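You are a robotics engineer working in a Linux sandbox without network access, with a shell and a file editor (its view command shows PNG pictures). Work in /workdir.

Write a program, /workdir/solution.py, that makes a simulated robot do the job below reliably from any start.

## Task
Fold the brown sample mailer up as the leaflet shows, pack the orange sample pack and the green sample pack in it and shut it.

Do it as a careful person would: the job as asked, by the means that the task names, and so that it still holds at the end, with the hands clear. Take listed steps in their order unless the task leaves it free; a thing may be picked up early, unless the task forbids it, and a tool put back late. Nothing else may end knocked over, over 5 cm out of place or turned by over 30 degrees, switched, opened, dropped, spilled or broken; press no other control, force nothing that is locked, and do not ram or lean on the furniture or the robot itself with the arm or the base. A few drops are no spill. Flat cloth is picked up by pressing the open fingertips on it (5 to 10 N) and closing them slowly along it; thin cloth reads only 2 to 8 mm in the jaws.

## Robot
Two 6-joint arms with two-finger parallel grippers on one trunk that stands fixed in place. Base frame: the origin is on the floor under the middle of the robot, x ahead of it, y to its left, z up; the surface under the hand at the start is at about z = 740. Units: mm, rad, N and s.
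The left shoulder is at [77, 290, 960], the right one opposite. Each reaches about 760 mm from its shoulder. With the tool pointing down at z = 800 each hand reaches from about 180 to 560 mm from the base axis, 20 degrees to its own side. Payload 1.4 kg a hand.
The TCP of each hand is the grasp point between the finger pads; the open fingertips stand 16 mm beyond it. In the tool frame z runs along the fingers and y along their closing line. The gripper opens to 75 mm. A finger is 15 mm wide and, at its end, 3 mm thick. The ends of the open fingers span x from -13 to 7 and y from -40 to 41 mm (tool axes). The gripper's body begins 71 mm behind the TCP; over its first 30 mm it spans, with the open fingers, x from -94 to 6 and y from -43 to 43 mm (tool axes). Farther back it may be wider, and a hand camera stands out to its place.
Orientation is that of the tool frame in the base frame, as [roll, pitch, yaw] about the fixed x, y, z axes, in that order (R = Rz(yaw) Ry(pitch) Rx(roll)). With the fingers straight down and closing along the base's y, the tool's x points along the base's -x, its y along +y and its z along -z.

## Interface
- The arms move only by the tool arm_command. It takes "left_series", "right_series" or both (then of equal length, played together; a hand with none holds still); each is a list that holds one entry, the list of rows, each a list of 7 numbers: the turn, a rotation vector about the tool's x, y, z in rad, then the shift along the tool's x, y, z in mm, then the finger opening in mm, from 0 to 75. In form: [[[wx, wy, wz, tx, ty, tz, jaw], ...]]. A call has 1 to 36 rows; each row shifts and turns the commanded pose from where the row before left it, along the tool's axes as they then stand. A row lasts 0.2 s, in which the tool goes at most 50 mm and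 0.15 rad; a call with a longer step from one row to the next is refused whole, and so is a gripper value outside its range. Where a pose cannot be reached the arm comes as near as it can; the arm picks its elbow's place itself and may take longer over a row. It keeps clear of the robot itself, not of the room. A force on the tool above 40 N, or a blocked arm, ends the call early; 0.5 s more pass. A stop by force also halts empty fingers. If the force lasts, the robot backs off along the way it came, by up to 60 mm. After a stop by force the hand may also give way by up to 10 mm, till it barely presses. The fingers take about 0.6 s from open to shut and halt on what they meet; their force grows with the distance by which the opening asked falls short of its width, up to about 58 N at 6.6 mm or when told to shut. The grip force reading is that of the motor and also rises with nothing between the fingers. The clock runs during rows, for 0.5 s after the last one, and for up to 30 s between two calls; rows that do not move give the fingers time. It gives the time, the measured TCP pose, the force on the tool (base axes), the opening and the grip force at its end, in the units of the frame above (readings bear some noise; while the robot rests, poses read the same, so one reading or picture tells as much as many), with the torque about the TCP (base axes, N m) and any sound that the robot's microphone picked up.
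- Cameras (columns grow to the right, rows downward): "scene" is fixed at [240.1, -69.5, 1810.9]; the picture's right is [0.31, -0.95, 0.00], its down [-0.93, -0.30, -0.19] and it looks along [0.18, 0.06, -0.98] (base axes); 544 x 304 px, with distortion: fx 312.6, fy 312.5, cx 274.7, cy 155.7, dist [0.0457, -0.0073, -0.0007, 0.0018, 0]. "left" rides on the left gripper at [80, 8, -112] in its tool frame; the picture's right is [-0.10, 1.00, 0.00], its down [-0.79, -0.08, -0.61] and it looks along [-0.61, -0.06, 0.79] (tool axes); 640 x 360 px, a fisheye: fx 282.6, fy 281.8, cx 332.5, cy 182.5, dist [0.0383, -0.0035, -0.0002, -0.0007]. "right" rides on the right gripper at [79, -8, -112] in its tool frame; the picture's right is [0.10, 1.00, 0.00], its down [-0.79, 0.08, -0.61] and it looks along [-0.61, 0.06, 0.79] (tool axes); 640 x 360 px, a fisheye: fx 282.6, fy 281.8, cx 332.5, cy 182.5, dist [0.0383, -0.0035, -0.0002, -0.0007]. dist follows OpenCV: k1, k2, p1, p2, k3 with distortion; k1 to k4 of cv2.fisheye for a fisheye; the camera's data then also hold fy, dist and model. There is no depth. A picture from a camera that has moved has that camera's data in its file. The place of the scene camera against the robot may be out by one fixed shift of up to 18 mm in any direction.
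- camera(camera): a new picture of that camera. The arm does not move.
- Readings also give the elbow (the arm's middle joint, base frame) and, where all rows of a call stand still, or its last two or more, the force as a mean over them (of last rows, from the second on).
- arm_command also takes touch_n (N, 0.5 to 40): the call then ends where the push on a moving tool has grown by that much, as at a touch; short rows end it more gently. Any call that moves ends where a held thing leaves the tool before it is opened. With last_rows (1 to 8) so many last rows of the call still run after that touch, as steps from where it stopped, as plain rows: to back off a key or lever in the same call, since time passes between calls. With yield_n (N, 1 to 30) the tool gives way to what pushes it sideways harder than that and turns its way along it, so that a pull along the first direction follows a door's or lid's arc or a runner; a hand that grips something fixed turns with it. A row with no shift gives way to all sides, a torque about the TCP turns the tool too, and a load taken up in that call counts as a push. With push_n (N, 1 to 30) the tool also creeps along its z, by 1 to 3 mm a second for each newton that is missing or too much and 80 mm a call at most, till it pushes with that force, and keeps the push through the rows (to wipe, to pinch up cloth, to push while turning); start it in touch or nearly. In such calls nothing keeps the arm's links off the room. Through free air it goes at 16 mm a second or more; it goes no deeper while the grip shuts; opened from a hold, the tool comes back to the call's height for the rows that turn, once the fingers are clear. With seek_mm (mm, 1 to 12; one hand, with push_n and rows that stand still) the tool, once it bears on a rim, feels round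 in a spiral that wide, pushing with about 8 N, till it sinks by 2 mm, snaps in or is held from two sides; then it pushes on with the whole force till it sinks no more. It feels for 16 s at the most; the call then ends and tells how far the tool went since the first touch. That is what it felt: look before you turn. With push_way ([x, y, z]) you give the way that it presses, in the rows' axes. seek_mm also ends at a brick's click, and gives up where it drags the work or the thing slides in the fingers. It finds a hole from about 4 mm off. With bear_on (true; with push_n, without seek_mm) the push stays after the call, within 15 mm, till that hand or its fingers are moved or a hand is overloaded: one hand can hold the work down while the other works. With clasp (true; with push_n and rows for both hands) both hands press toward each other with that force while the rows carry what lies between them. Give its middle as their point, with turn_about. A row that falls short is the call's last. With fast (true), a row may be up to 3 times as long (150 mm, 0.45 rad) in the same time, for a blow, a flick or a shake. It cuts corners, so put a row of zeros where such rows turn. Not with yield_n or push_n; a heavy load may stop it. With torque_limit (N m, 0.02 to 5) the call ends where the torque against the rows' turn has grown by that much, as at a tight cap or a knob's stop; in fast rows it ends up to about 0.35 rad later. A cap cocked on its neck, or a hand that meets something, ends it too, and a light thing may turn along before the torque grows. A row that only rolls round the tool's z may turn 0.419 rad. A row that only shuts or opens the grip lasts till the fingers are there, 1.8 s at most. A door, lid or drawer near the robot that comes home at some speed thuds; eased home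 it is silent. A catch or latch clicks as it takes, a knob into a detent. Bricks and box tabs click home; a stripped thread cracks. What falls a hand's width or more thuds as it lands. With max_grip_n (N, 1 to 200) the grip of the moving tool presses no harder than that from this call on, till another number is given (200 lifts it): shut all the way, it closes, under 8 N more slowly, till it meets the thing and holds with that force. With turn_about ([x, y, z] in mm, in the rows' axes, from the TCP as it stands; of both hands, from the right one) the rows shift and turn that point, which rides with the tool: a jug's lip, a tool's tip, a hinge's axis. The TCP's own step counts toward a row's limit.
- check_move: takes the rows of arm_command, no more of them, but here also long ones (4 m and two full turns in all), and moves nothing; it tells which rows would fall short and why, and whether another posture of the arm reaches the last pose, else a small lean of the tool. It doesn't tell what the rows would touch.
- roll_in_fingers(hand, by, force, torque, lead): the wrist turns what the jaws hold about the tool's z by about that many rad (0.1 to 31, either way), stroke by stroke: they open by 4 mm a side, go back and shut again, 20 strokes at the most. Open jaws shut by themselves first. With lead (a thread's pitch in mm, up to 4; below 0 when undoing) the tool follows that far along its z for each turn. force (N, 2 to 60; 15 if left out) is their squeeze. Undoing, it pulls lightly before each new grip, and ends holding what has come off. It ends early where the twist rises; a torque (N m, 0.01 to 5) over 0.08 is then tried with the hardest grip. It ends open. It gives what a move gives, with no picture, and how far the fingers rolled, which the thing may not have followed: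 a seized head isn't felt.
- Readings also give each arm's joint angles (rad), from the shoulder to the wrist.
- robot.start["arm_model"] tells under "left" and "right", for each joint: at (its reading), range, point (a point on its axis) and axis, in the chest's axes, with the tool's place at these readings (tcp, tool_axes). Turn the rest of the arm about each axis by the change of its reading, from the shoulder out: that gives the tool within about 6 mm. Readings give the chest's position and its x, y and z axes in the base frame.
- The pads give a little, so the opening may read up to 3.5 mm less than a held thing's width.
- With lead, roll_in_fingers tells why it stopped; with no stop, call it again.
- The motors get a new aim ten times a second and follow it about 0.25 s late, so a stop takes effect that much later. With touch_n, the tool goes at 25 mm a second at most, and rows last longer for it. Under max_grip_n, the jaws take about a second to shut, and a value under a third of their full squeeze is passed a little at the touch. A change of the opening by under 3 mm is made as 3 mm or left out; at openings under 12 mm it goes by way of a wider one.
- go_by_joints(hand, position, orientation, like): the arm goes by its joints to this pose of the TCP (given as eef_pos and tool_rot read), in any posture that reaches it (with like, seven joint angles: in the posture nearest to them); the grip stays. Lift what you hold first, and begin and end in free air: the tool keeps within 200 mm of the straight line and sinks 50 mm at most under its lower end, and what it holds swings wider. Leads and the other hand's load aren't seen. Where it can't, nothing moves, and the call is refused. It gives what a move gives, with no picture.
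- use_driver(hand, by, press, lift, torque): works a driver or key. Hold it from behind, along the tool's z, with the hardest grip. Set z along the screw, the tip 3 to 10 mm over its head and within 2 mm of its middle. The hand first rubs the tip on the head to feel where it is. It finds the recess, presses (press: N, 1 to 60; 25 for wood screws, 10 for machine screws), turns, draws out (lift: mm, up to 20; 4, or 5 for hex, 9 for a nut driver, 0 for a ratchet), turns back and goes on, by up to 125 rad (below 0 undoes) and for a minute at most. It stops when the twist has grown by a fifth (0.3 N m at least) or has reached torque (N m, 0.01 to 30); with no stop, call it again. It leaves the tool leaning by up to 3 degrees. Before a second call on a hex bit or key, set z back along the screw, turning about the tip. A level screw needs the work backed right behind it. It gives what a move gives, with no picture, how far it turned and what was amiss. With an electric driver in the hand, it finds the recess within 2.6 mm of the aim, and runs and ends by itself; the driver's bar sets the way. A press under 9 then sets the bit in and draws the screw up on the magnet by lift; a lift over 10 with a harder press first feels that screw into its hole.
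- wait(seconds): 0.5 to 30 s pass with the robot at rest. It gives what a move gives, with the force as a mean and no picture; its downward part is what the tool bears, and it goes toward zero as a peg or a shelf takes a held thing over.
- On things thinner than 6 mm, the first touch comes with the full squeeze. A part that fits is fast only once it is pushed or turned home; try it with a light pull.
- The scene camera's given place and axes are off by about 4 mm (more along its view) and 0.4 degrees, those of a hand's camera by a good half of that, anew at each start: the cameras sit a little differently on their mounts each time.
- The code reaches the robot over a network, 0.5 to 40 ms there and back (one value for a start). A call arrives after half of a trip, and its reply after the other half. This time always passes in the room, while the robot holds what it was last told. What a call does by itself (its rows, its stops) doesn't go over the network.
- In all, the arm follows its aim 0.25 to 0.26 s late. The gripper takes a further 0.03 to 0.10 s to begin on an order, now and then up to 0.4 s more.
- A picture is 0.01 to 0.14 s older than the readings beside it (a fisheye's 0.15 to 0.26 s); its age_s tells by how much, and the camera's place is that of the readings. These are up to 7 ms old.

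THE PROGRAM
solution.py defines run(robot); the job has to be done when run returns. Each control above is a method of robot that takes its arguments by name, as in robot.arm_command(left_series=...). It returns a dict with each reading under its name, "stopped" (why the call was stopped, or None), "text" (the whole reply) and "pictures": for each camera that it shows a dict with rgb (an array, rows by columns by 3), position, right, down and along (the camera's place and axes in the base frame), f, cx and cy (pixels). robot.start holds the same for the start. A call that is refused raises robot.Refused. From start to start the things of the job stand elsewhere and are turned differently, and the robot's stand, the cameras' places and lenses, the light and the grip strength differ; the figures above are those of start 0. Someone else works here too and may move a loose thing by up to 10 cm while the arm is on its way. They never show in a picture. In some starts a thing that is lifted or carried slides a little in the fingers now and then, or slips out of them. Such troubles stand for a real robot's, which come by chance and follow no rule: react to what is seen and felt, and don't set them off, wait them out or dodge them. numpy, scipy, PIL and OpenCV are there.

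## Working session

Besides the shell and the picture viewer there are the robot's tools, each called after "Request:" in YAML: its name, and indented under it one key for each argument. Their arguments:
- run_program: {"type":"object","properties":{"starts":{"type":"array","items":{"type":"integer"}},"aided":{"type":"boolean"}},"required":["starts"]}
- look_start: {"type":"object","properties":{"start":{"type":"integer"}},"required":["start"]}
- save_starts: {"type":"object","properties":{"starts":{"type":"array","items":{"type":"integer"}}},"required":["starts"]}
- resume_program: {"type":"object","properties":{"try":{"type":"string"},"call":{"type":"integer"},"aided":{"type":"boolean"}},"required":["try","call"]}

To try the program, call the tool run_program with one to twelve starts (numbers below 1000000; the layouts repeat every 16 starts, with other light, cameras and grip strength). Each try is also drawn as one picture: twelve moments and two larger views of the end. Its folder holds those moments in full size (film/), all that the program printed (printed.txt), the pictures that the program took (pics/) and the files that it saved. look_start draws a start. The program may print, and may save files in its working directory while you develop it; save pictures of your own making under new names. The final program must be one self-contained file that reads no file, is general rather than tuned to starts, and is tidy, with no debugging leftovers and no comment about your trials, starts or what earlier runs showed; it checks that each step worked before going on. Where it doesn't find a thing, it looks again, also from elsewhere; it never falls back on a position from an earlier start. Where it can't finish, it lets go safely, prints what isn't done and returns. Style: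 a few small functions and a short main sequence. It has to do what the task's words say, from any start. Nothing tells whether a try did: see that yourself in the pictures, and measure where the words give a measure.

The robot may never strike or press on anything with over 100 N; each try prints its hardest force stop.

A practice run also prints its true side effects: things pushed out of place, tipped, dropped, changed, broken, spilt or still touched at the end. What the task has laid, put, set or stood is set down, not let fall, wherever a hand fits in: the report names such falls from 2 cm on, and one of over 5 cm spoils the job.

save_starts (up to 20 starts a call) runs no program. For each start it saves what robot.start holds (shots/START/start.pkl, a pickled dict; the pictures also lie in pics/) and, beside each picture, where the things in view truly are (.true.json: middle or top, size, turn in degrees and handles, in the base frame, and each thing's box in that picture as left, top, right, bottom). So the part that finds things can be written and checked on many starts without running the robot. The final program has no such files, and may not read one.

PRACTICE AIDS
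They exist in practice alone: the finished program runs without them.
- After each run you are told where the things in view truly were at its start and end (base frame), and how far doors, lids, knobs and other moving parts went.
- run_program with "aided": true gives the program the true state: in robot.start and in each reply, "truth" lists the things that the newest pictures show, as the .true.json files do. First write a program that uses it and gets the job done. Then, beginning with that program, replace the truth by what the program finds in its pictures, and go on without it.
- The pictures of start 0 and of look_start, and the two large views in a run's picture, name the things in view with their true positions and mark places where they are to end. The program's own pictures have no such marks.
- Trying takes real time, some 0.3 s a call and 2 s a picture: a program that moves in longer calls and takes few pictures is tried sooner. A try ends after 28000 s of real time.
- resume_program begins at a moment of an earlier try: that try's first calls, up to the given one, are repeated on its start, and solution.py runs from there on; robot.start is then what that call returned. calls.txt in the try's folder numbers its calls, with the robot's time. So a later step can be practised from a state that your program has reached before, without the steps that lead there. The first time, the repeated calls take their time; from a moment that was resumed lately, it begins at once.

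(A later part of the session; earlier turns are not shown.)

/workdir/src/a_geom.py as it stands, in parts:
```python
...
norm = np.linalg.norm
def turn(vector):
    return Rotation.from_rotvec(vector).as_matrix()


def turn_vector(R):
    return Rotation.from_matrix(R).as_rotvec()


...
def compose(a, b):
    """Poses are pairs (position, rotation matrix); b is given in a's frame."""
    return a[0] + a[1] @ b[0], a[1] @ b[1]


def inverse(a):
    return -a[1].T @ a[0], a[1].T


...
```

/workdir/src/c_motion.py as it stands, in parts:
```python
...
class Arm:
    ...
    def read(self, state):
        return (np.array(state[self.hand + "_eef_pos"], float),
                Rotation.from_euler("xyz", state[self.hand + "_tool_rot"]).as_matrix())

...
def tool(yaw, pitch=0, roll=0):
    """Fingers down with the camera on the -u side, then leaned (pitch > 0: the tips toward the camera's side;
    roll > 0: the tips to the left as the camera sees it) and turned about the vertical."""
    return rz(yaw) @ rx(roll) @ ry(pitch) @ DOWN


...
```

```bash
cd /workdir && cat src/b_vision.py src/c_motion.py
```

```text
# ---------------------------------------------------------------- the flat blank
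# Mailer frame: origin on the table under the middle of the floor panel, u toward the lid, v to the left.

HALF_OUTLINE = [(-113.5, 3), (-117, 8), (-124, 10), (-124, 94), (-122.2, 94.5), (-119.6, 127.3), (-106.3, 151.3),
                (-68, 151.3), (-65, 148), (-63, 148), (-63, 161), (-59.1, 161.1), (-56, 227.8), (-46, 227.8),
                (-45, 231), (-21, 231), (-20, 227.8), (20, 227.8), (21, 231), (45, 231), (46, 227.8), (56, 227.8),
                (59.1, 161.1), (63, 161), (63, 148), (65, 148), (68, 151.3), (106.3, 151.3), (119.9, 127.3),
                (122.4, 94.5), (127.5, 93), (129, 98), (138, 112.5), (157.5, 129.2), (178.3, 140.4),
                (218.2, 140.4), (237.4, 87.3), (244, 86), (244.1, 82.8), (284, 81.8), (295, 74.6), (300.4, 62.5)]
OUTLINE = np.r_[HALF_OUTLINE, np.array(HALF_OUTLINE)[::-1] * [1, -1]]
SLOT = np.array([(-12.3, -2.2), (12.3, -2.2), (12.3, 2.2), (-12.3, 2.2)])
SLOTS = [SLOT + (u, v) for u in (-32.3, 32.3) for v in (-90.9, 90.9)]
MOUNT = {"left": (np.array([80.3, 7.8, -112]), turn(np.radians([-28.43, -31.39, 91.8]))),
         "right": (np.array([79.2, -8.5, -112]), turn(np.radians([-30.57, -27.74, 81.1])))}


def edge_samples(polygons, step=4.0):
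    """Points along the polygons' sides, and the directions there that lead off the card."""
    points, normals = [], []
    for polygon in polygons:
        for a, b in zip(polygon, np.roll(polygon, -1, 0)):
            n = int(norm(b - a) // step)
            for i in range(n):
                points.append([*(a + (b - a) * (i + 0.5) / n), CARD])
                normals.append(np.array([a[1] - b[1], b[0] - a[0], 0]) / norm(b - a))
    return np.array(points), np.array(normals)


def camera_mount(hand, pics):
    """The camera's pose in the tool frame, from where it sees the two open fingertips."""
    grey = np.max([p["rgb"].mean(2) for p in pics], 0).astype(np.float32)
    tips = []
    for y in (-39.6, 39.6):
        u, v = project(pics[0], MOUNT[hand], [6.5, y, 15.3]).astype(int)
        window = cv2.resize(grey[v - 22:v + 23, u - 22:u + 23], None, fx=5, fy=5, interpolation=cv2.INTER_CUBIC)
        dark = (window < (np.median(window) + window.min()) / 2).astype(np.uint8)
        _, labels, stats, _ = cv2.connectedComponentsWithStats(dark)
        rows, cols = np.nonzero(labels == 1 + stats[1:, 4].argmax())
        near = (rows > rows.min() + 5) & (rows < rows.min() + 25)
        tips.append([u - 22.4 + cols[near].mean() / 5, v - 22.4 + rows.min() / 5])
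    d = rays(pics[0], MOUNT[hand], tips)
    depth = np.linalg.lstsq(np.c_[-d[0], d[1]], [0, 79.2, 0], rcond=None)[0]
    return [6.5, 0, 15.3] - depth @ d / 2, MOUNT[hand][1]


def brownness(rgb):
    c = rgb.astype(np.float32)
    return (c[..., 0] - c[..., 2]) / (c.sum(-1) + 60)


def find_blank(pic, pose):
    """Rough place (x, y, yaw) of the flat blank in one picture, and how well its shape matches there."""
    res = 5.0
    xs, ys = np.arange(-150, 950, res), np.arange(-700, 700, res)
    view = top_view(pic, pose, xs, ys, TABLE + CARD)
    brown, seen = brownness(view), view.max(2) > 70
    brown = (np.clip((brown - np.percentile(brown[seen], 40)) / 0.05, 0, 1) * 2 - 1) * seen
    best = (-1, None)
    for yaw in range(-180, 180, 3):
        shape = cv2.fillPoly(np.zeros((141, 141), np.uint8),
                             [np.round((OUTLINE @ rz(yaw)[:2, :2].T)[:, ::-1] / res + 70).astype(np.int32)], 1)
        rim = cv2.dilate(shape, np.ones((9, 9))) - shape
        score = cv2.matchTemplate(brown.astype(np.float32), np.float32(shape / shape.sum() - rim / rim.sum()),
                                  cv2.TM_CCORR) / 2
        i, j = np.unravel_index(score.argmax(), score.shape)
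        if score[i, j] > best[0]:
            best = score[i, j], np.array([xs[i + 70], ys[j + 70], yaw])
    return best[1], best[0]


def match_edges(pic, pose, points, normals, reach):
    """For each model point the strongest brown-to-grey step within reach pixels along its normal."""
    c = cv2.GaussianBlur(pic["rgb"].astype(np.float32), (0, 0), 0.7)
    dark = cv2.morphologyEx(np.uint8(c[..., 0] < 110), cv2.MORPH_OPEN, np.ones((7, 7)))
    warmth = np.where(cv2.dilate(dark, np.ones((9, 9))), np.nan, c[..., 0] - c[..., 2])
    uv = project(pic, pose, points)
    n = (project(pic, pose, points + np.cross(normals, [0, 0, 1])) - uv)[:, ::-1] * [-1, 1]
    n *= (np.sign(((project(pic, pose, points + normals) - uv) * n).sum(1)) / norm(n, axis=1))[:, None]
    s = np.arange(-reach - 2, reach + 2.01, 0.5)
    X = uv[:, None] + n[:, None] * s[:, None]
    w = map_coordinates(warmth, [X[..., 1], X[..., 0]], order=1, cval=np.nan)
    step = np.nan_to_num(w[:, :-6] + w[:, 1:-5] + w[:, 2:-4] - w[:, 4:-2] - w[:, 5:-1] - w[:, 6:]) / 3
    i, k = np.arange(len(uv)), step[:, 1:-1].argmax(1) + 1
    a, b, c = step[i, k - 1], step[i, k], step[i, k + 1]
    offset = s[3 + k] + 0.25 * np.clip((c - a) / np.maximum(2 * b - a - c, 1e-6), -1, 1)
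    return uv + n * offset[:, None], n, (b > 12) & (b >= np.maximum(a, c)) & (np.minimum(a, c) > 0)


def fit_camera(pic, pose, points, normals, reaches=(40, 25, 15, 8, 4, 2)):
    """Camera pose in the mailer frame that lays the model's edges on the picture's; also the matches."""
    for reach in reaches:
        uv, n, ok = match_edges(pic, pose, points, normals, reach)

        def moved(x):
            return pose[0] + x[:3], turn(x[3:] / 300) @ pose[1]

        fit = least_squares(lambda x: np.r_[((project(pic, moved(x), points[ok]) - uv[ok]) * n[ok]).sum(1), x * 0.02],
                            np.zeros(6), loss="cauchy", f_scale=reach / 6)
        pose = moved(fit.x)
    ok[ok] = abs(fit.fun[:-6]) < 1
    return pose, (points[ok], uv[ok], n[ok])


# ---------------------------------------------------------------- moving the hands

FRICTION = np.array([0.05, 0.27, 0.25, 0.52, 0.53, 0.5])


class Failed(Exception):
    pass


class Arm:
    """What one arm was last told, and how its true pose differs from the one that it reads."""

    def __init__(self, hand, state):
        self.hand, self.side = hand, SIDE[hand]
        self.flaws, self.mount = ERROR_MEAN.copy(), MOUNT[hand]
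        self.jaw = float(np.clip(state[hand + "_finger_gap"], 0, 75))
        self.restart(state)

    def restart(self, state):
        self.told = self.read(state)
        self.q = joints_for(self.side, self.told)[0]
        self.lead, self.trim = np.zeros(6), np.zeros(3)
        self.aim = self.true(self.told)

    def read(self, state):
        return (np.array(state[self.hand + "_eef_pos"], float),
                Rotation.from_euler("xyz", state[self.hand + "_tool_rot"]).as_matrix())

    def error(self, pose):
        return error_modes(self.side, joints_for(self.side, pose)[0]) @ self.flaws

    def true(self, read):
        e = self.error(read)
        return read[0] + e[:3], turn(e[3:]) @ read[1]

    def reading_for(self, pose):
        read = pose
        for _ in range(2):
            e = self.error(read)
            read = pose[0] - e[:3], turn(-e[3:]) @ pose[1]
        return read

    def row(self, pose, jaw):
        """The next row toward a true pose; each joint is led by as much as its friction holds it back."""
        p, R = self.reading_for(pose)
        q, room = joints_for(self.side, (p + self.trim, R))
        if room < 1:
            print("LIMIT", self.hand, q.round(), room.round(1), pose[0].round())  # DEV
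        self.lead = np.clip(self.lead + (q - self.q) / 0.15, -1, 1)
        told = chain(self.side, np.clip(q + FRICTION * self.lead, JOINT_MIN + 0.5, JOINT_MAX - 0.5))[0]
        shift, R = compose(inverse(self.told), told)
        self.told, self.q, self.aim, self.jaw = told, q, pose, jaw
        return [float(x) for x in (*turn_vector(R), *shift, jaw)]


class Cell:
    """The two arms and the mailer's place. Hand poses are those of the fingertips' middle in the mailer frame."""

    def __init__(self, robot):
        self.robot, self.state = robot, robot.start
        self.arms = {hand: Arm(hand, robot.start) for hand in SIDE}
        self.place = np.array([350.0, 0, 0])

    def frame(self, place=None):
        x, y, yaw = self.place if place is None else place
        return np.array([x, y, TABLE]), rz(yaw)

    def to_base(self, p, R):
        return compose(self.frame(), (np.asarray(p, float) - R @ TIP, R))

    def from_base(self, pose):
        p, R = compose(inverse(self.frame()), pose)
        return p + R @ TIP, R

    def aim(self, hand):
        return self.from_base(self.arms[hand].aim)

    def tip(self, hand):
        arm = self.arms[hand]
        return self.from_base(arm.true(arm.read(self.state)))

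    def line(self, hand, stops, speed=100):
        """Rows' poses through the stops (position, rotation, opening); None keeps what was."""
        (p0, R0), j0, path = self.aim(hand), self.arms[hand].jaw, []
        for p, R, j in stops:
            p, R, j = (old if new is None else new for old, new in ((p0, p), (R0, R), (j0, j)))
            w = turn_vector(R0.T @ R)
            n = int(max(norm(p - p0) / (0.2 * speed), norm(w) / min(0.11, 0.002 * speed))) + 1
            for t in np.arange(1, n + 1) / n:
                path.append((self.to_base(p0 + (p - p0) * t, R0 @ turn(w * t)), j0 + (j - j0) * t))
            p0, R0, j0 = np.asarray(p, float), R, j
        return path

    def swing(self, hand, pose, jaw):
        """Rows' poses that go by the joints to a TCP pose in the base frame."""
        arm = self.arms[hand]
        q0, q1 = (joints_for(arm.side, arm.reading_for(p))[0] for p in (arm.aim, pose))
        n = 1
        while True:
            poses = [chain(arm.side, q0 + (q1 - q0) * i / n)[0] for i in range(n + 1)]
            longest = max(max(norm(a[0] - b[0]) / 38, norm(turn_vector(a[1].T @ b[1])) / 0.115)
                          for a, b in zip(poses, poses[1:]))
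            if longest <= 1:
                return [(arm.true(p), jaw) for p in poses[1:]]
            n = int(n * longest) + 1

    def play(self, paths, rest=0, **options):
        n = max(map(len, paths.values())) + rest
        for first in range(0, n, 36):
            series = {hand + "_series": [[self.arms[hand].row(*path[min(i, len(path) - 1)])
                                          for i in range(first, min(n, first + 36))]] for hand, path in paths.items()}
            self.state = self.robot.arm_command(**series, **options)
            if self.state["stopped"]:
                for hand in paths:
                    self.arms[hand].restart(self.state)
                raise Failed("a move was stopped: %s" % self.state["stopped"])

    def go(self, hand, *stops, speed=100, rest=0, **options):
        self.play({hand: self.line(hand, stops, speed)}, rest, **options)

    def settle(self, hand, within=0.8, axes=(1, 1, 1)):
        """Trim the command till the fingertips rest where they are aimed."""
        arm = self.arms[hand]
        for _ in range(4):
            miss = (self.aim(hand)[0] - self.tip(hand)[0]) * axes
            if norm(miss) < within:
                break
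            arm.trim = np.clip(arm.trim + 0.9 * self.frame()[1] @ miss, -8, 8)
            self.play({hand: [(arm.aim, arm.jaw)]}, rest=1)

    def picture(self, camera):
        return self.robot.camera(camera=camera)["pictures"][camera]


def tool(yaw, pitch=0, roll=0):
    """Fingers down with the camera on the -u side, then leaned (pitch > 0: the tips toward the camera's side;
    roll > 0: the tips to the left as the camera sees it) and turned about the vertical."""
    return rz(yaw) @ rx(roll) @ ry(pitch) @ DOWN


def park(cell, *hands):
    cell.play({h: cell.swing(h, (np.array([290.0, 420 * SIDE[h], 970]), DOWN), 75) for h in hands})


def calibrate(cell):
    """Look at the flat blank from several poses of each hand; fit the arms' flaws and the blank's place."""
    points, normals = edge_samples([OUTLINE] + SLOTS)
    centre = compose(cell.frame(), (np.array([40.0, 0, 0]), DOWN))[0]
    views = []
    for hand, arm in cell.arms.items():
        shots = []
        for yaw, pitch, roll, distance in ((-90, -10, 0, 290), (-85, 15, 0, 260), (-40, 0, -20, 280), (0, 10, 0, 250),
                                           (50, 10, -20, 260), (70, 20, 0, 250)):
            R = tool(yaw * arm.side, pitch, roll * arm.side)
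            p = centre - R @ [-0.42, 0, 0.9] * distance - R @ arm.mount[0]
            p[2] = max(p[2], TABLE + 80)
            for _ in range(40):
                if joints_for(arm.side, (p, R))[1] > 6:
                    cell.play({hand: cell.swing(hand, (p, R), 75)}, rest=2)
                    shots.append((cell.picture(hand), arm.read(cell.state)))
                    break
                p[:2] += 0.02 * ([200, 300 * arm.side] - p[:2])
        park(cell, hand)
        arm.mount = camera_mount(hand, [pic for pic, _ in shots])
        for pic, read in shots:
            guess = compose(inverse(cell.frame()), compose(arm.true(read), arm.mount))
            _, matches = fit_camera(pic, guess, points, normals)
            print(hand, len(matches[0]), end="; ")  # DEV
            if len(matches[0]) > 90:
                views.append((hand, pic, read, error_modes(arm.side, joints_for(arm.side, read)[0]), matches))
                adjust(cell, views)


def adjust(cell, views):
    n = len(ERROR_MEAN)

    def flaws(x, hand):
        return ERROR_MEAN + ERROR_SPREAD * (x[3:3 + n] if hand == "left" else x[3 + n:])

    def residuals(x):
        out = [x[3:], x[:3] * cell.place_weight]
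        for hand, pic, read, modes, (points, uv, normals) in views:
            e = modes @ flaws(x, hand)
            camera = compose((read[0] + e[:3], turn(e[3:]) @ read[1]), cell.arms[hand].mount)
            camera = compose(inverse(cell.frame(cell.place + x[:3])), camera)
            out.append(((project(pic, camera, points) - uv) * normals).sum(1) / 2.5)
        return np.concatenate(out)

    x = least_squares(residuals, np.zeros(3 + 2 * n)).x
    cell.place = cell.place + x[:3]
    for hand, arm in cell.arms.items():
        arm.flaws = flaws(x, hand)
```

```bash
cd /workdir && cat dev/harness.py dev/exp.py dev/build.py dev/load.py dev/mont.py
```

```text
# ================= DEV HARNESS
import pickle, base64, traceback
np.set_printoptions(precision=1, suppress=True, linewidth=200)
REF={'left outer wall':(0,98.2),'right outer wall':(0,-98.2),'back wall':(61.5,0),'front wall':(-61.5,0)}
SHORT={'left outer wall':'Lo','left wall top':'Lt','left inner wall':'Li','right outer wall':'Ro','right wall top':'Rt','right inner wall':'Ri','front wall':'F','back wall':'B','left front ear':'LFe','right front ear':'RFe','left back ear':'LBe','right back ear':'RBe','lid':'lid','left lid wing':'Lw','right lid wing':'Rw','tuck flap':'T'}
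class Spy:
    def __init__(s, robot, n=0):
        s.r=robot; s.start=robot.start; s.n=n; s.Refused=robot.Refused; s.truth=robot.start.get('truth'); s.pics=[]; s.cell=None
    def __getattr__(s, name):
        def f(**kw):
            r=getattr(s.r,name)(**kw); s.n+=1
            if r.get('truth'): s.truth=r['truth']
            for k in r:
                if 'sound' in k or 'heard' in k: print('  [call %d %s: %s]'%(s.n,k,r[k]))
            if name=='camera':
                c=s.cell; h=kw['camera']
                s.pics.append(dict(n=s.n,cam=h,pic=r['pictures'][h],truth=r.get('truth'),cell=dump(c)))
            return r
        return f
def dump(c):
    d={k:v for k,v in c.__dict__.items() if k not in('robot','arms','state')}
    return pickle.dumps((d,{h:a.__dict__ for h,a in c.arms.items()},{k:v for k,v in c.state.items() if k not in('pictures','text','truth')}))
def true_place(truth):
    a=[];b=[]
    for t in truth or []:
        if t['name'][20:] in REF: a.append(REF[t['name'][20:]]); b.append(t['pivot'][:2])
        if t['name']=='brown sample mailer': m=t
    if not truth: return None
    if len(a)<3: return np.array([*m['centre'][:2],m['yaw']+90])
    a=np.array(a)@[1,1j];b=np.array(b)@[1,1j]; w=np.angle(((b-b.mean())*np.conj(a-a.mean())).sum()); c=b.mean()-np.exp(1j*w)*a.mean()
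    return np.array([c.real,c.imag,np.degrees(w)])
def angles(c):
    return {SHORT[t['name'][20:]]:t['now'] for t in c.robot.truth or [] if t['name'][20:] in SHORT}
def show(c, label='', hands=(), cams=()):
    for k in cams: c.picture(k)
    A=angles(c); m=[t for t in c.robot.truth or [] if t['name']=='brown sample mailer']
    s='%d %s:'%(c.robot.n,label)
    for h in hands:
        s+=' %s%s e%s f%s g%.0f'%(h[0].upper(),c.tip(h)[0],c.tip(h)[0]-c.aim(h)[0],np.round(c.state[h+'_wrist_force']).astype(int),c.state[h+'_finger_gap'])
    if m: s+=' |box %s z%d t%d|'%((true_place(c.robot.truth)-c.place),m[0]['centre'][2]-741,m[0]['tilt'])
    print(' '.join(s.split()),' '.join('%s=%d'%(k,A[k]) for k in SHORT.values() if k in A and abs(A[k])>0))
def run_stages(robot, stages, saved=None):
    spy=Spy(robot); c=Cell(spy); spy.cell=c; ck={}
    if saved:
        n,blob=pickle.loads(base64.b64decode(saved)); d,arms,st=pickle.loads(blob)
        c.__dict__.update(d); spy.n=n; c.state=st
        for h in arms: c.arms[h].__dict__.update(arms[h])
    try:
        for name in stages:
            print('==',name,'call',spy.n,'t',c.state['time'])
            eval(name if '(' in name else name+'(c)')
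            c.state=spy.wait(seconds=0.5)
            ck[name]=(spy.n,dump(c)); show(c,'after '+name)
    except Exception:
        print(traceback.format_exc()[-900:])
    pickle.dump(ck,open('ck.pkl','wb')); pickle.dump(spy.pics,open('pics.pkl','wb'))

def begin(c):
    park(c,'left','right')
    pic=c.picture('scene'); place,score=find_blank(pic,given_pose(pic)); print(place,score,true_place(c.robot.truth))
    c.place=true_place(c.robot.truth); c.place_weight=np.array([3,3,1])
    calibrate(c)
    for h,a in c.arms.items(): print(h,a.mount[0],a.flaws)
    print(c.place)
def press_test(c):
    for h in SIDE:
        s=SIDE[h]; R=tool(0)
        c.play({h:c.swing(h,c.to_base([0,40*s,50],R),0)})
        c.go(h,([0,40*s,10],R,0)); show(c,'arr',[h])
        for i in range(3):
            arm=c.arms[h]; arm.trim+=0.9*c.frame()[1]@(c.aim(h)[0]-c.tip(h)[0]); c.play({h:[(arm.aim,0)]},rest=1); show(c,'settle',[h])
        for z in (7,5,3,1,-1,-4,-8,-14,-20):
            c.go(h,([0,40*s,z],R,0),speed=20,rest=2); show(c,z,[h])
        c.go(h,([0,40*s,50],R,0)); park(c,h)
def at(p,R,off,j): return (np.array(p,float)-R@np.array(off,float),R,j)
def hold(c,h,u,v,R=None,j=0,z=-2):
    R=tool(0) if R is None else R
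    c.play({h:c.swing(h,c.to_base([u,v,100],R),j)})
    c.go(h,([u,v,8],R,j)); c.settle(h,1.5); c.go(h,([u,v,z],R,j),speed=25); show(c,'hold',[h])
def scoop_test(c):
    hold(c,'left',0,60,tool(-60))
    h='right'
    for name,R,off,j in [('closed vert',tool(0),[0,3,0],0),('closed roll25',tool(0,0,25),[0,-3,0],0),('open30',tool(0,0,30),[0,-40,0],75),('open55',tool(0,0,55),[0,-40,0],75),('edge',tool(-80,5),[6,0,0],0)]:
        print(name)
        p,_,_=at([0,-242,50],R,off,j)
        c.play({h:c.swing(h,c.to_base(p,R),j)})
        c.go(h,at([0,-242,5],R,off,j)); c.settle(h,1.2)
        c.go(h,at([0,-240,-1.5],R,off,j),speed=20); show(c,'down',[h])
        for v,z in [(-228,-1.5),(-224,-1.5),(-223,4),(-222,12),(-220,25)]:
            c.go(h,at([0,v,z],R,off,j),speed=20); show(c,(v,z),[h])
        c.picture(h)
        c.go(h,at([0,-245,30],R,off,j),at([0,-245,60],R,off,j)); show(c,'off')
def touch(c,h,z0=None,step=1.0,f=6,n=14):
    p,R=c.aim(h)
    for i in range(n):
        p=p-[0,0,step]; c.go(h,(p,None,None),speed=20,rest=2)
        if c.state[h+'_wrist_force'][2]>f: break
    show(c,'touch',[h]); return p
def fold_test(c):
    hold(c,'left',0,60,tool(-60),z=-5)
    h='right'; R=tool(0,0,40); off=[0,-40,0]; j=75
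    p,_,_=at([0,-234,50],R,off,j)
    c.play({h:c.swing(h,c.to_base(p,R),j)})
    c.go(h,at([0,-234,3],R,off,j)); c.settle(h,1.2)
    z0=(touch(c,h)+R@off)[2]; print(z0)
    for v,z in [(-234,z0+2.5),(-228,z0+2.5),(-223,z0+2.5),(-222,z0+5),(-220,z0+8),(-218,z0+12),(-214,z0+18),(-208,z0+26),(-200,35)]:
        c.go(h,at([0,v,z],R,off,j),speed=20); show(c,(v,round(z)),[h])
    c.picture(h); c.picture('left')
    c.go(h,at([0,-245,20],R,off,j)); show(c,'off')
def fold_test(c):
    hold(c,'left',0,60,tool(-60),z=-5)
    h='right'
    for name,R,off,j in [('closed vert',tool(0),[0,3,0],0),('open10',tool(0,0,10),[0,-40,0],75),('open30',tool(0,0,30),[0,-40,0],75),('open50',tool(0,0,50),[0,-40,0],75),('closed roll30',tool(0,0,30),[0,-3,0],0)]:
        print(name)
        p,_,_=at([0,-234,50],R,off,j)
        c.play({h:c.swing(h,c.to_base(p,R),j)})
        c.go(h,at([0,-215,30],R,off,j),at([0,-215,-1],R,off,j),at([0,-215,15],R,off,j),at([0,-236,15],R,off,j),speed=50)
        c.go(h,at([0,-236,4],R,off,j)); c.settle(h,1.2)
        for v,z in [(-236,-2),(-217,-2),(-216,0),(-215,2),(-214,4),(-213,8),(-211,14),(-206,24),(-200,35)]:
            c.go(h,at([0,v,z],R,off,j),speed=10 if z>-2 else 20); print((v,z),c.tip(h)[0]+R@off,np.round(c.state[h+'_wrist_force'][1:]),[angles(c).get(k) for k in ('Ro','Rt','Ri')])
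        c.picture(h)
        c.go(h,at([0,-245,20],R,off,j),at([0,-245,60],R,off,j)); show(c,'off')
def crease_test(c):
    hold(c,'left',20,150,tool(0),z=-4)
    h='right'; R=tool(90); v=-45
    c.play({h:c.swing(h,c.to_base([-110,v,120],R),0)})
    c.go(h,([-133,v,4],R,0)); c.settle(h,1.5)
    c.go(h,([-132,v,-1.5],R,0),([-116,v,-1.5],R,0),([-115,v,4],R,0),speed=15); show(c,'edge',[h])
    for t in (15,30,45):
        c.go(h,([-61.5-62.5*np.cos(np.radians(t))+9,v,62.5*np.sin(np.radians(t))],R,0),speed=30); show(c,t,[h])
    for t in (60,90,90,110,130,150,165):
        r=45/np.sin(np.radians(min(t,90)))
        arc=lambda t:[-61.5-r*np.cos(np.radians(t))-5*np.sin(np.radians(t)),v,1.5+r*np.sin(np.radians(t))-2*np.cos(np.radians(t))]
        ts=list(range(90,t,15))+[t]
        c.go(h,*[(arc(a),R,0) for a in ts],speed=50); show(c,('in',t),[h])
        c.go(h,*[(arc(a),R,0) for a in ts[::-1]],([-112,v,44],R,0),([-135,v,44],R,0),speed=80); print('   out',angles(c)['F'],end=' ')
        c.robot.wait(seconds=5); print(angles(c)['F'],end=' ')
        if t in(90,165): c.robot.wait(seconds=30); print(angles(c)['F'],end=' ')
        print()
        a=np.radians(angles(c)['F'])
        if a<0.8:
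            c.go(h,([-135,v,max(0,62.5*np.sin(a)-5)],R,0),([-61.5-62.5*np.cos(a)+8,v,max(0,62.5*np.sin(a)-5)],R,0),([-97,v,42],R,0),speed=30)
    c.picture('left');c.picture('right');c.picture('scene')
# usage: build.py [-r rundir stage] stage1 stage2 ...
import sys,glob,pickle,base64,os
a=sys.argv[1:]; saved=None
if a[0]=='-r':
    ck=pickle.load(open(glob.glob(f'runs/{a[1]}*')[0]+'/ck.pkl','rb')); print('resume',os.path.basename(glob.glob(f'runs/{a[1]}*')[0]),'call',ck[a[2]][0])
    saved=base64.b64encode(pickle.dumps(ck[a[2]])).decode(); a=a[3:]
s=''.join(open(f).read() for f in sorted(glob.glob('src/*.py'))+['dev/harness.py','dev/exp.py'])
s+=f'\ndef run(robot):\n    run_stages(robot,{a!r},{saved!r})\n'
compile(s,'solution.py','exec'); open('solution.py','w').write(s)
import glob,sys,json
for _f in sorted(glob.glob('/workdir/src/*.py'))+['/workdir/dev/harness.py']: exec(compile(open(_f).read(),_f,'exec'))
import sys,cv2,numpy as np
# usage: mont.py out cols scale [rot] files...
out,cols,sc=sys.argv[1],int(sys.argv[2]),float(sys.argv[3]); fs=sys.argv[4:]
ims=[]
for f in fs:
    im=cv2.imread(f)
    if 'left' in f or 'right' in f: im=im[::-1,::-1].copy()
    im=cv2.resize(im,(int(640*sc),int(360*sc)),interpolation=cv2.INTER_CUBIC if sc>=1 else cv2.INTER_AREA)
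    cv2.putText(im,f.split('/')[-1][:-4],(3,14),0,0.5,(0,0,255),1)
    ims.append(im)
while len(ims)%cols: ims.append(np.zeros_like(ims[0]))
cv2.imwrite(out,np.vstack([np.hstack(ims[i:i+cols]) for i in range(0,len(ims),cols)]))
```

View /workdir/start0/pics/000_scene.png

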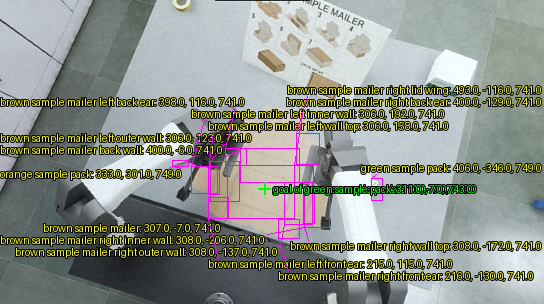

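```bash
cd /workdir && ls runs v | head -80; cat runs/009_start0/printed.txt | head -40; cat shots/14/pics/*scene*.true.json | head -c 5000
```

```text
runs:
002_start0
003_start0
004_start0
004_start10
004_start14
005_start0
006_start0
007_start0
008_start0
009_start0

v:
a.png
b.png
== crease_test call 29 t 42.1
35 hold: L[ 18.6 150.4 0.3] e[-1.4 0.4 4.3] f[ 0 1 21] g0 |box [ 0.4 0.2 -0.7] z1 t0| Lt=0
42 edge: R[-104.6 -43.9 51.7] e[10.4 1.1 47.7] f[-1 0 -3] g0 |box [ 0.4 0.2 -0.7] z1 t0| Lt=0
43 15: R[-102.8 -46. 63.9] e[10.1 -1. 47.7] f[ 0 0 -2] g0 |box [ 0.4 0.2 -0.7] z1 t0| Lt=0
44 30: R[-94.7 -43.9 79.5] e[11.9 1.1 48.2] f[-1 0 -2] g0 |box [ 0.4 0.2 -0.7] z1 t0| Lt=0
45 45: R[-86.6 -42.7 92.3] e[10.1 2.3 48.2] f[ 0 0 -2] g0 |box [ 0.4 0.2 -0.7] z1 t0| Lt=0
46 ('in', 60): R[-83.4 -44.6 92.9] e[ 8.4 0.4 47.4] f[-1 0 -2] g0 |box [ 0.4 0.2 -0.7] z1 t0| Lt=0
   out -0.0 -0.0 
50 ('in', 90): R[-94.6 -46.7 57.2] e[-28.1 -1.7 10.7] f[-2 -3 1] g0 |box [ 0.4 0.2 -0.7] z1 t0| Lt=0
   out -0.0 -0.0 -0.0 
55 ('in', 90): R[-95.8 -46.1 58.9] e[-29.3 -1.1 12.4] f[-4 -4 1] g0 |box [ 0.2 -0. -0.6] z1 t0| Lt=0
   out -0.0 -0.0 -0.0 
60 ('in', 110): R[-80.4 -45.3 57. ] e[-29.6 -0.3 12.5] f[-1 1 1] g0 |box [ 0.2 -0. -0.6] z1 t0| Lt=0
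   out -0.0 -0.0 
64 ('in', 130): R[-65.3 -43.6 50.9] e[-28.9 1.4 13.6] f[-2 -2 0] g0 |box [ 0.2 -0. -0.6] z1 t0| Lt=0
   out -0.0 -0.0 
68 ('in', 150): R[-52.9 -42.7 39.9] e[-27.8 2.3 14.1] f[-3 -3 2] g0 |box [ 0.2 -0. -0.6] z1 t0| Lt=0
   out -0.0 -0.0 
72 ('in', 165): R[-45.4 -43. 30.8] e[-26.1 2. 15.7] f[-2 -2 1] g0 |box [-0.1 -0. -0.6] z1 t0| Lt=0
   out -0.0 -0.0 -0.0 
80 after crease_test: |box [-0.3 -0. -0.6] z1 t0| Lt=0
{"time_s": 0.0, "things": [{"name": "brown sample mailer", "centre": [376.0, -46.0, 741.0], "size": [196.0, 123.0, 3.0], "yaw": -94.0, "tilt": 0, "foot_top_z": [740.0, 743.0], "box": [255, 133, 292, 184]}, {"name": "orange sample pack", "centre": [389.0, 332.0, 749.0], "size": [100.0, 45.0, 19.0], "yaw": -132.0, "tilt": 0, "foot_top_z": [740.0, 759.0], "box": [246, 64, 263, 87]}, {"name": "brown sample mailer inside", "top": [380.0, -47.0, 743.0], "size": [152.0, 96.0], "yaw": -94.0}, {"name": "green sample pack", "centre": [453.0, -280.0, 749.0], "size": [100.0, 45.0, 19.0], "yaw": -113.0, "tilt": 0, "foot_top_z": [740.0, 759.0], "box": [300, 194, 314, 221]}, {"name": "brown sample mailer left front ear", "centre": [294.0, 83.0, 741.0], "handles": [[299.0, 104.0, 741.0]], "moves": "turns", "axis": [1.0, -0.08, 0.0], "pivot": [290.0, 55.0, 741.0], "now": -0.0, "shut_open": [90.0, 0.0], "box": [241, 127, 255, 142]}, {"name": "brown sample mailer front wall", "centre": [283.0, -39.0, 741.0], "moves": "turns", "axis": [0.08, 1.0, 0.0], "pivot": [315.0, -42.0, 741.0], "now": 0.0, "shut_open": [90.0, 0.0], "box": [241, 139, 263, 186]}, {"name": "brown sample mailer left outer wall", "centre": [386.0, 83.0, 741.0], "moves": "turns", "axis": [1.0, -0.08, 0.0], "pivot": [383.0, 52.0, 741.0], "now": 0.0, "shut_open": [90.0, 0.0], "box": [252, 120, 284, 139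]}, {"name": "brown sample mailer left wall top", "centre": [389.0, 118.0, 741.0], "moves": "turns", "axis": [1.0, -0.08, 0.0], "pivot": [388.0, 114.0, 741.0], "now": 0.0, "shut_open": [90.0, 0.0], "box": [253, 118, 280, 124]}, {"name": "brown sample mailer left inner wall", "centre": [391.0, 152.0, 741.0], "handles": [[393.0, 175.0, 741.0]], "moves": "turns", "axis": [1.0, -0.08, 0.0], "pivot": [389.0, 121.0, 741.0], "now": 0.0, "shut_open": [90.0, 0.0], "box": [253, 105, 280, 123]}, {"name": "brown sample mailer left back ear", "centre": [477.0, 69.0, 741.0], "handles": [[474.0, 91.0, 741.0]], "moves": "turns", "axis": [1.0, -0.08, 0.0], "pivot": [477.0, 41.0, 741.0], "now": 0.0, "shut_open": [90.0, 0.0], "box": [282, 120, 297, 134]}, {"name": "brown sample mailer right inner wall", "centre": [361.0, -245.0, 741.0], "handles": [[359.0, -268.0, 741.0]], "moves": "turns", "axis": [-1.0, 0.08, 0.0], "pivot": [363.0, -214.0, 741.0], "now": 0.0, "shut_open": [90.0, 0.0], "box": [267, 195, 297, 215]}, {"name": "brown sample mailer right front ear", "centre": [275.0, -161.0, 741.0], "handles": [[277.0, -184.0, 741.0]], "moves": "turns", "axis": [-1.0, 0.08, 0.0], "pivot": [275.0, -134.0, 741.0], "now": -0.0, "shut_open": [90.0, 0.0], "box": [249, 183, 265, 198]}, {"name": "brown sample mailer back wall", "centre": [469.0, -54.0, 741.0], "moves": "turns", "axis": [-0.08, -1.0, 0.0], "pivot": [437.0, -51.0, 741.0], "now": -0.0, "shut_open": [90.0, 0.0], "box": [284, 132, 307, 177]}, {"name": "brown sample mailer right wall top", "centre": [363.0, -211.0, 741.0], "moves": "turns", "axis": [-1.0, 0.08, 0.0], "pivot": [364.0, -207.0, 741.0], "now": 0.0, "shut_open": [90.0, 0.0], "box": [267, 193, 295, 200]}, {"name": "brown sample mailer right outer wall", "centre": [366.0, -176.0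, 741.0], "moves": "turns", "axis": [-1.0, 0.08, 0.0], "pivot": [368.0, -144.0, 741.0], "now": 0.0, "shut_open": [90.0, 0.0], "box": [263, 178, 296, 199]}, {"name": "brown sample mailer left lid wing", "centre": [569.0, 50.0, 741.0], "handles": [[584.0, 71.0, 741.0]], "moves": "turns", "axis": [1.0, -0.08, 0.0], "pivot": [565.0, 26.0, 741.0], "now": 0.0, "shut_open": [90.0, 0.0], "box": [299, 117, 324, 133]}]}
```

```bash
cd /workdir && cat >> dev/exp.py <<'EOF'
def probe(c,h,poses):
    arm=c.arms[h]; cur=arm.told; rows=[]
    for p in poses:
        sh,R=compose(inverse(cur),p); rows.append([float(x) for x in (*turn_vector(R),*sh,0)]); cur=p
    return c.robot.check_move(**{h+'_series':[rows]})
def probe_test(c):
    r=probe(c,'right',[(np.array([300,-50,900.]),tool(90)),(np.array([175,-50,900.]),tool(90)),(np.array([175,-50,760.]),tool(90))])
    print({k:v for k,v in r.items() if k not in('truth','pictures')})
    print({k:v for k,v in c.state.items() if k not in('truth','pictures')})
EOF
python3 dev/build.py begin probe_test crease_test
```

```text
(no output)
```

Request:
run_program:
  starts: [14]
  aided: true

```text
start 14: the program ran to its end; ended at 52 s after 38 calls; force stops 0; side effects: sample mailer left side is still touched; picture: runs/010_start14/film.png
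truly, at the start (base frame, mm): brown sample mailer middle [376.0, -46.0, 741.0], turned -94.0 degrees; orange sample pack middle [389.0, 332.0, 749.0], turned -132.0 degrees; brown sample mailer inside top [380.0, -47.0, 743.0], turned -94.0 degrees; green sample pack middle [453.0, -280.0, 749.0], turned -113.0 degrees; brown sample mailer left front ear middle [294.0, 83.0, 741.0], turned to -0.0 degrees (shut 90.0, open 0.0); brown sample mailer front wall middle [283.0, -39.0, 741.0], turned to 0.0 degrees (shut 90.0, open 0.0); brown sample mailer left outer wall middle [386.0, 83.0, 741.0], turned to 0.0 degrees (shut 90.0, open 0.0); brown sample mailer left wall top middle [389.0, 118.0, 741.0], turned to 0.0 degrees (shut 90.0, open 0.0); brown sample mailer left inner wall middle [391.0, 152.0, 741.0], turned to 0.0 degrees (shut 90.0, open 0.0); brown sample mailer left back ear middle [477.0, 69.0, 741.0], turned to 0.0 degrees (shut 90.0, open 0.0); brown sample mailer right inner wall middle [361.0, -245.0, 741.0], turned to 0.0 degrees (shut 90.0, open 0.0); brown sample mailer right front ear middle [275.0, -161.0, 741.0], turned to -0.0 degrees (shut 90.0, open 0.0); brown sample mailer back wall middle [469.0, -54.0, 741.0], turned to -0.0 degrees (shut 90.0, open 0.0); brown sample mailer right wall top middle [363.0, -211.0, 741.0], turned to 0.0 degrees (shut 90.0, open 0.0); brown sample mailer right outer wall middle [366.0, -176.0, 741.0], turned to 0.0 degrees (shut 90.0, open 0.0); brown sample mailer left lid wing middle [569.0, 50.0, 741.0], turned to 0.0 degrees (shut 90.0, open 0.0)
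truly, at the end (base frame, mm): brown sample mailer middle [376.0, -46.0, 742.0], turned -94.0 degrees; orange sample pack middle [389.0, 332.0, 749.0], turned -132.0 degrees; brown sample mailer inside top [380.0, -47.0, 743.0], turned -94.0 degrees; green sample pack middle [453.0, -280.0, 749.0], turned -113.0 degrees; brown sample mailer left wall top middle [389.0, 118.0, 741.0], turned to 0.1 degrees (shut 90.0, open 0.0); brown sample mailer left outer wall middle [386.0, 83.0, 741.0], turned to -0.0 degrees (shut 90.0, open 0.0); brown sample mailer left inner wall middle [391.0, 152.0, 742.0], turned to 0.0 degrees (shut 90.0, open 0.0); brown sample mailer left back ear middle [477.0, 69.0, 741.0], turned to 0.0 degrees (shut 90.0, open 0.0); brown sample mailer left front ear middle [294.0, 83.0, 742.0], turned to -0.0 degrees (shut 90.0, open 0.0); brown sample mailer back wall middle [469.0, -54.0, 741.0], turned to 0.0 degrees (shut 90.0, open 0.0); brown sample mailer left lid wing middle [569.0, 50.0, 741.0], turned to 0.0 degrees (shut 90.0, open 0.0); brown sample mailer front wall middle [283.0, -39.0, 742.0], turned to 0.0 degrees (shut 90.0, open 0.0); brown sample mailer lid middle [560.0, -60.0, 741.0], turned to 0.0 degrees (shut 90.0, open 0.0); brown sample mailer right outer wall middle [366.0, -176.0, 742.0], turned to -0.0 degrees (shut 90.0, open 0.0); brown sample mailer right back ear middle [458.0, -175.0, 741.0], turned to 0.0 degrees (shut 90.0, open 0.0); brown sample mailer right front ear middle [275.0, -161.0, 742.0], turned to -0.0 degrees (shut 90.0, open 0.0)
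truly, parts that move: brown sample mailer left front ear turns from 90 (shut) to 0 (open) degrees: -0 at the start, -0 to -0 on the way, -0 at the end; brown sample mailer front wall turns from 90 (shut) to 0 (open) degrees: 0 at the start, 0 to 0 on the way, 0 at the end; brown sample mailer left outer wall turns from 90 (shut) to 0 (open) degrees: 0 at the start, 0 to 0 on the way, -0 at the end; brown sample mailer left wall top turns from 90 (shut) to 0 (open) degrees: 0 at the start, 0 to 0.1 on the way, 0.1 at the end; brown sample mailer left inner wall turns from 90 (shut) to 0 (open) degrees: 0 at the start, 0 to 0 on the way, 0 at the end; brown sample mailer left back ear turns from 90 (shut) to 0 (open) degrees: 0 at the start, 0 to 0 on the way, 0 at the end; brown sample mailer right inner wall turns from 90 (shut) to 0 (open) degrees: 0 at the start, 0 to 0 on the way, 0 at the end; brown sample mailer right front ear turns from 90 (shut) to 0 (open) degrees: -0 at the start, -0 to -0 on the way, -0 at the end
[-0.01, -0.04, 0.05]\nleft_finger_gap: 74.9\nleft_grasp_force: 0.0\nleft_joint angles: [-0.403, 0.147, 0.0, 1.707, 1.319, 1.583, -0.398]\nleft_elbow: [114.0, 323.1, 1220.9]\nright_eef_pos: [292.7, -416.1, 970.7]\nright_tool_rot: [3.14, -0.03, -3.14]\nright_wrist_force: [3.2, -1.4, -0.1]\nright_mean force: [3.22, -1.02, 0.46]\nright_ft_torque: [0.0, -0.08, -0.02]\nright_finger_gap: 74.9\nright_grasp_force: 0.1\nright_joint angles: [-0.393, 0.134, 0.0, 1.726, 1.311, 1.581, -0.393]\nright_elbow: [110.9, -321.0, 1222.0]\nchest position: [-0.0, -0.1, 960.0]\nchest axes: [[1.0, 0.0, 0.0], [0.0, 1.0, 0.0], [0.0, 0.0, 1.0]]', 'time': 43.0, 'left_eef_pos': [294.2, 420.4, 972.1], 'left_tool_rot': [-3.14, -0.033, -3.136], 'left_wrist_force': [1.3, 0.2, -0.3],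 'left_mean force': [1.45, 0.54, 0.12], 'left_ft_torque': [-0.01, -0.04, 0.05], 'left_finger_gap': 74.9, 'left_grasp_force': 0.0, 'left_joint angles': [-0.403, 0.147, 0.0, 1.707, 1.319, 1.583, -0.398], 'left_elbow': [114.0, 323.1, 1220.9], 'right_eef_pos': [292.7, -416.1, 970.7], 'right_tool_rot': [3.14, -0.03, -3.14], 'right_wrist_force': [3.2, -1.4, -0.1], 'right_mean force': [3.22, -1.02, 0.46], 'right_ft_torque': [0.0, -0.08, -0.02], 'right_finger_gap': 74.9, 'right_grasp_force': 0.1, 'right_joint angles': [-0.393, 0.134, 0.0, 1.726, 1.311, 1.581, -0.393], 'right_elbow': [110.9, -321.0, 1222.0], 'chest position': [-0.0, -0.1, 960.0], 'chest axes': [[1.0, 0.0, 0.0], [0.0, 1.0, 0.0], [0.0, 0.0, 1.0]]}
31 after probe_test: |box [-0. 0.2 -0.2] z0 t0| 
== crease_test call 31 t 44.0
37 hold: L[ 17.7 151.7 1.4] e[-2.3 1.7 5.4] f[ 0 0 11] g0 |box [-0.1 0.1 -0.2] z1 t0| Lt=0
Traceback (most recent call last):
  File "solution.py", line 492, in run_stages
    eval(name if '(' in name else name+'(c)')
    ~~~~^^^^^^^^^^^^^^^^^^^^^^^^^^^^^^^^^^^^^
  File "<string>", line 1, in <module>
  File "solution.py", line 567, in crease_test
    c.play({h:c.swing(h,c.to_base([-110,v,120],R),0)})
    ~~~~~~^^^^^^^^^^^^^^^^^^^^^^^^^^^^^^^^^^^^^^^^^^^^
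  File "solution.py", line 359, in play
    self.state = self.robot.arm_command(**series, **options)
                 ~~~~~~~~~~~~~~~~~~~~~~^^^^^^^^^^^^^^^^^^^^^
  File "solution.py", line 452, in f
    r=getattr(s.r,name)(**kw); s.n+=1
Refused: row 1 steps farther than a row can; nothing moved
```

```bash
cd /workdir && head -c 3500 runs/010_start14/printed.txt; tail -5 runs/010_start14/calls.txt | cut -c1-300
```

```text
== begin call 0 t 0.0
[370. -40.  -3.] 0.8140834 [375.8 -46.2  -4.3]
left 268; left 216; left 243; left 237; left 256; left 218; right 280; right 222; right 260; right 220; right 249; right 226; left [  77.9    8.3 -111.5] [-0.4 -0.4 -0.   0.5 -0.8  6.2 -1.6  0.9 -0.9  0.9  6.8 -6.1  0.   0.1  1.8 -0.2 -0.1 -0.   0.3  0.9]
right [  77.7   -7.4 -112.2] [ 0.3 -0.2 -0.1 -1.6  1.2  2.8 -0.8 -0.7 -3.1 -6.1 -1.1 -4.9 -0.1  0.  -0.6 -0.7  0.1  0.1  0.2  1.5]
[375.8 -46.4  -4.2]
29 after begin: |box [-0. 0.2 -0.2] z0 t0| 
== probe_test call 29 t 43.0
{'stopped': None, 'text': "right hand would fall short: row 3 (row 3: the arm would meet the robot's body; short by 114.0 mm and 0.0 rad; no clear posture reaches the last pose from here)", 'right hand would fall short': "row 3 (row 3: the arm would meet the robot's body; short by 114.0 mm and 0.0 rad; no clear posture reaches the last pose from here)"}
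{'stopped': None, 'text': 'time: 43.0\nleft_eef_pos: [294.2, 420.4, 972.1]\nleft_tool_rot: [-3.14, -0.033, -3.136]\nleft_wrist_force: [1.3, 0.2, -0.3]\nleft_mean force: [1.45, 0.54, 0.12]\nleft_ft_torque: [-0.01, -0.04, 0.05]\nleft_finger_gap: 74.9\nleft_grasp_force: 0.0\nleft_joint angles: [-0.403, 0.147, 0.0, 1.707, 1.319, 1.583, -0.398]\nleft_elbow: [114.0, 323.1, 1220.9]\nright_eef_pos: [292.7, -416.1, 970.7]\nright_tool_rot: [3.14, -0.03, -3.14]\nright_wrist_force: [3.2, -1.4, -0.1]\nright_mean force: [3.22, -1.02, 0.46]\nright_ft_torque: [0.0, -0.08, -0.02]\nright_finger_gap: 74.9\nright_grasp_force: 0.1\nright_joint angles: [-0.393, 0.134, 0.0, 1.726, 1.311, 1.581, -0.393]\nright_elbow: [110.9, -321.0, 1222.0]\nchest position: [-0.0, -0.1, 960.0]\nchest axes: [[1.0, 0.0, 0.0], [0.0, 1.0, 0.0], [0.0, 0.0, 1.0]]', 'time': 43.0, 'left_eef_pos': [294.2, 420.4, 972.1], 'left_tool_rot': [-3.14, -0.033, -3.136], 'left_wrist_force': [1.3, 0.2, -0.3], 'left_mean force': [1.45, 0.54, 0.12], 'left_ft_torque': [-0.01, -0.04, 0.05], 'left_finger_gap': 74.9, 'left_grasp_force': 0.0, 'left_joint angles': [-0.403, 0.147, 0.0, 1.707, 1.319, 1.583, -0.398], 'left_elbow': [114.0, 323.1, 1220.9], 'right_eef_pos': [292.7, -416.1, 970.7], 'right_tool_rot': [3.14, -0.03, -3.14], 'right_wrist_force': [3.2, -1.4, -0.1], 'right_mean force': [3.22, -1.02, 0.46], 'right_ft_torque': [0.0, -0.08, -0.02], 'right_finger_gap': 74.9, 'right_grasp_force': 0.1, 'right_joint angles': [-0.393, 0.134, 0.0, 1.726, 1.311, 1.581, -0.393], 'right_elbow': [110.9, -321.0, 1222.0], 'chest position': [-0.0, -0.1, 960.0], 'chest axes': [[1.0, 0.0, 0.0], [0.0, 1.0, 0.0], [0.0, 0.0, 1.0]]}
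31 after probe_test: |box [-0. 0.2 -0.2] z0 t0| 
== crease_test call 31 t 44.0
37 hold: L[ 17.7 151.7 1.4] e[-2.3 1.7 5.4] f[ 0 0 11] g0 |box [-0.1 0.1 -0.2] z1 t0| Lt=0
Traceback (most recent call last):
  File "solution.py", line 492, in run_stages
    eval(name if '(' in name else name+'(c)')
    ~~~~^^^^^^^^^^^^^^^^^^^^^^^^^^^^^^^^^^^^^
  File "<string>", line 1, in <module>
  File "solution.py", line 567, in crease_test
    c.play({h:c.swing(h,c.to_base([-110,v,120],R),0)})
    ~~~~~~^^^^^^^^^^^^^^^^^^^^^^^^^^^^^^^^^^^^^^^^^^^^
  File "solution.py", line 359, in play
    self.state = self.robot.arm_command(**series, **options)
                 ~~~~~~~~~~~~~~~~~~~~~~^^^^^^^^^^^^^^^^^^^^^
  File "solution.py", line 452, in f
    r=getattr(s.r,name)(**kw); s.n+=1
34 49.4 s arm_command
35 50.4 s arm_command
36 51.3 s arm_command
37 52.4 s arm_command
```

```bash
cd /workdir && python3 - <<'EOF'
s=open('src/c_motion.py').read()
s=s.replace("""        shift, R = compose(inverse(self.told), told)
        self.told, self.q, self.aim, self.jaw = told, q, pose, jaw
        return [float(x) for x in (*turn_vector(R), *shift, jaw)]
""","""        shift, R = compose(inverse(self.told), told)
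        w = turn_vector(R)
        shift, w = shift / max(1, norm(shift) / 49), w / max(1, norm(w) / 0.148)
        self.told, self.q, self.aim, self.jaw = compose(self.told, (shift, turn(w))), q, pose, jaw
        return [float(x) for x in (*w, *shift, jaw)]
""")
open('src/c_motion.py','w').write(s)
s=open('dev/harness.py').read()
s=s.replace("""                if 'sound' in k or 'heard' in k: print""","""                if not k.startswith(('left_','right_','chest')) and k not in('time','text','truth','pictures') and r[k]: print""")
open('dev/harness.py','w').write(s)
EOF
python3 dev/build.py -r 010 begin crease_test
```

```text
resume 010_start14 call 29
```

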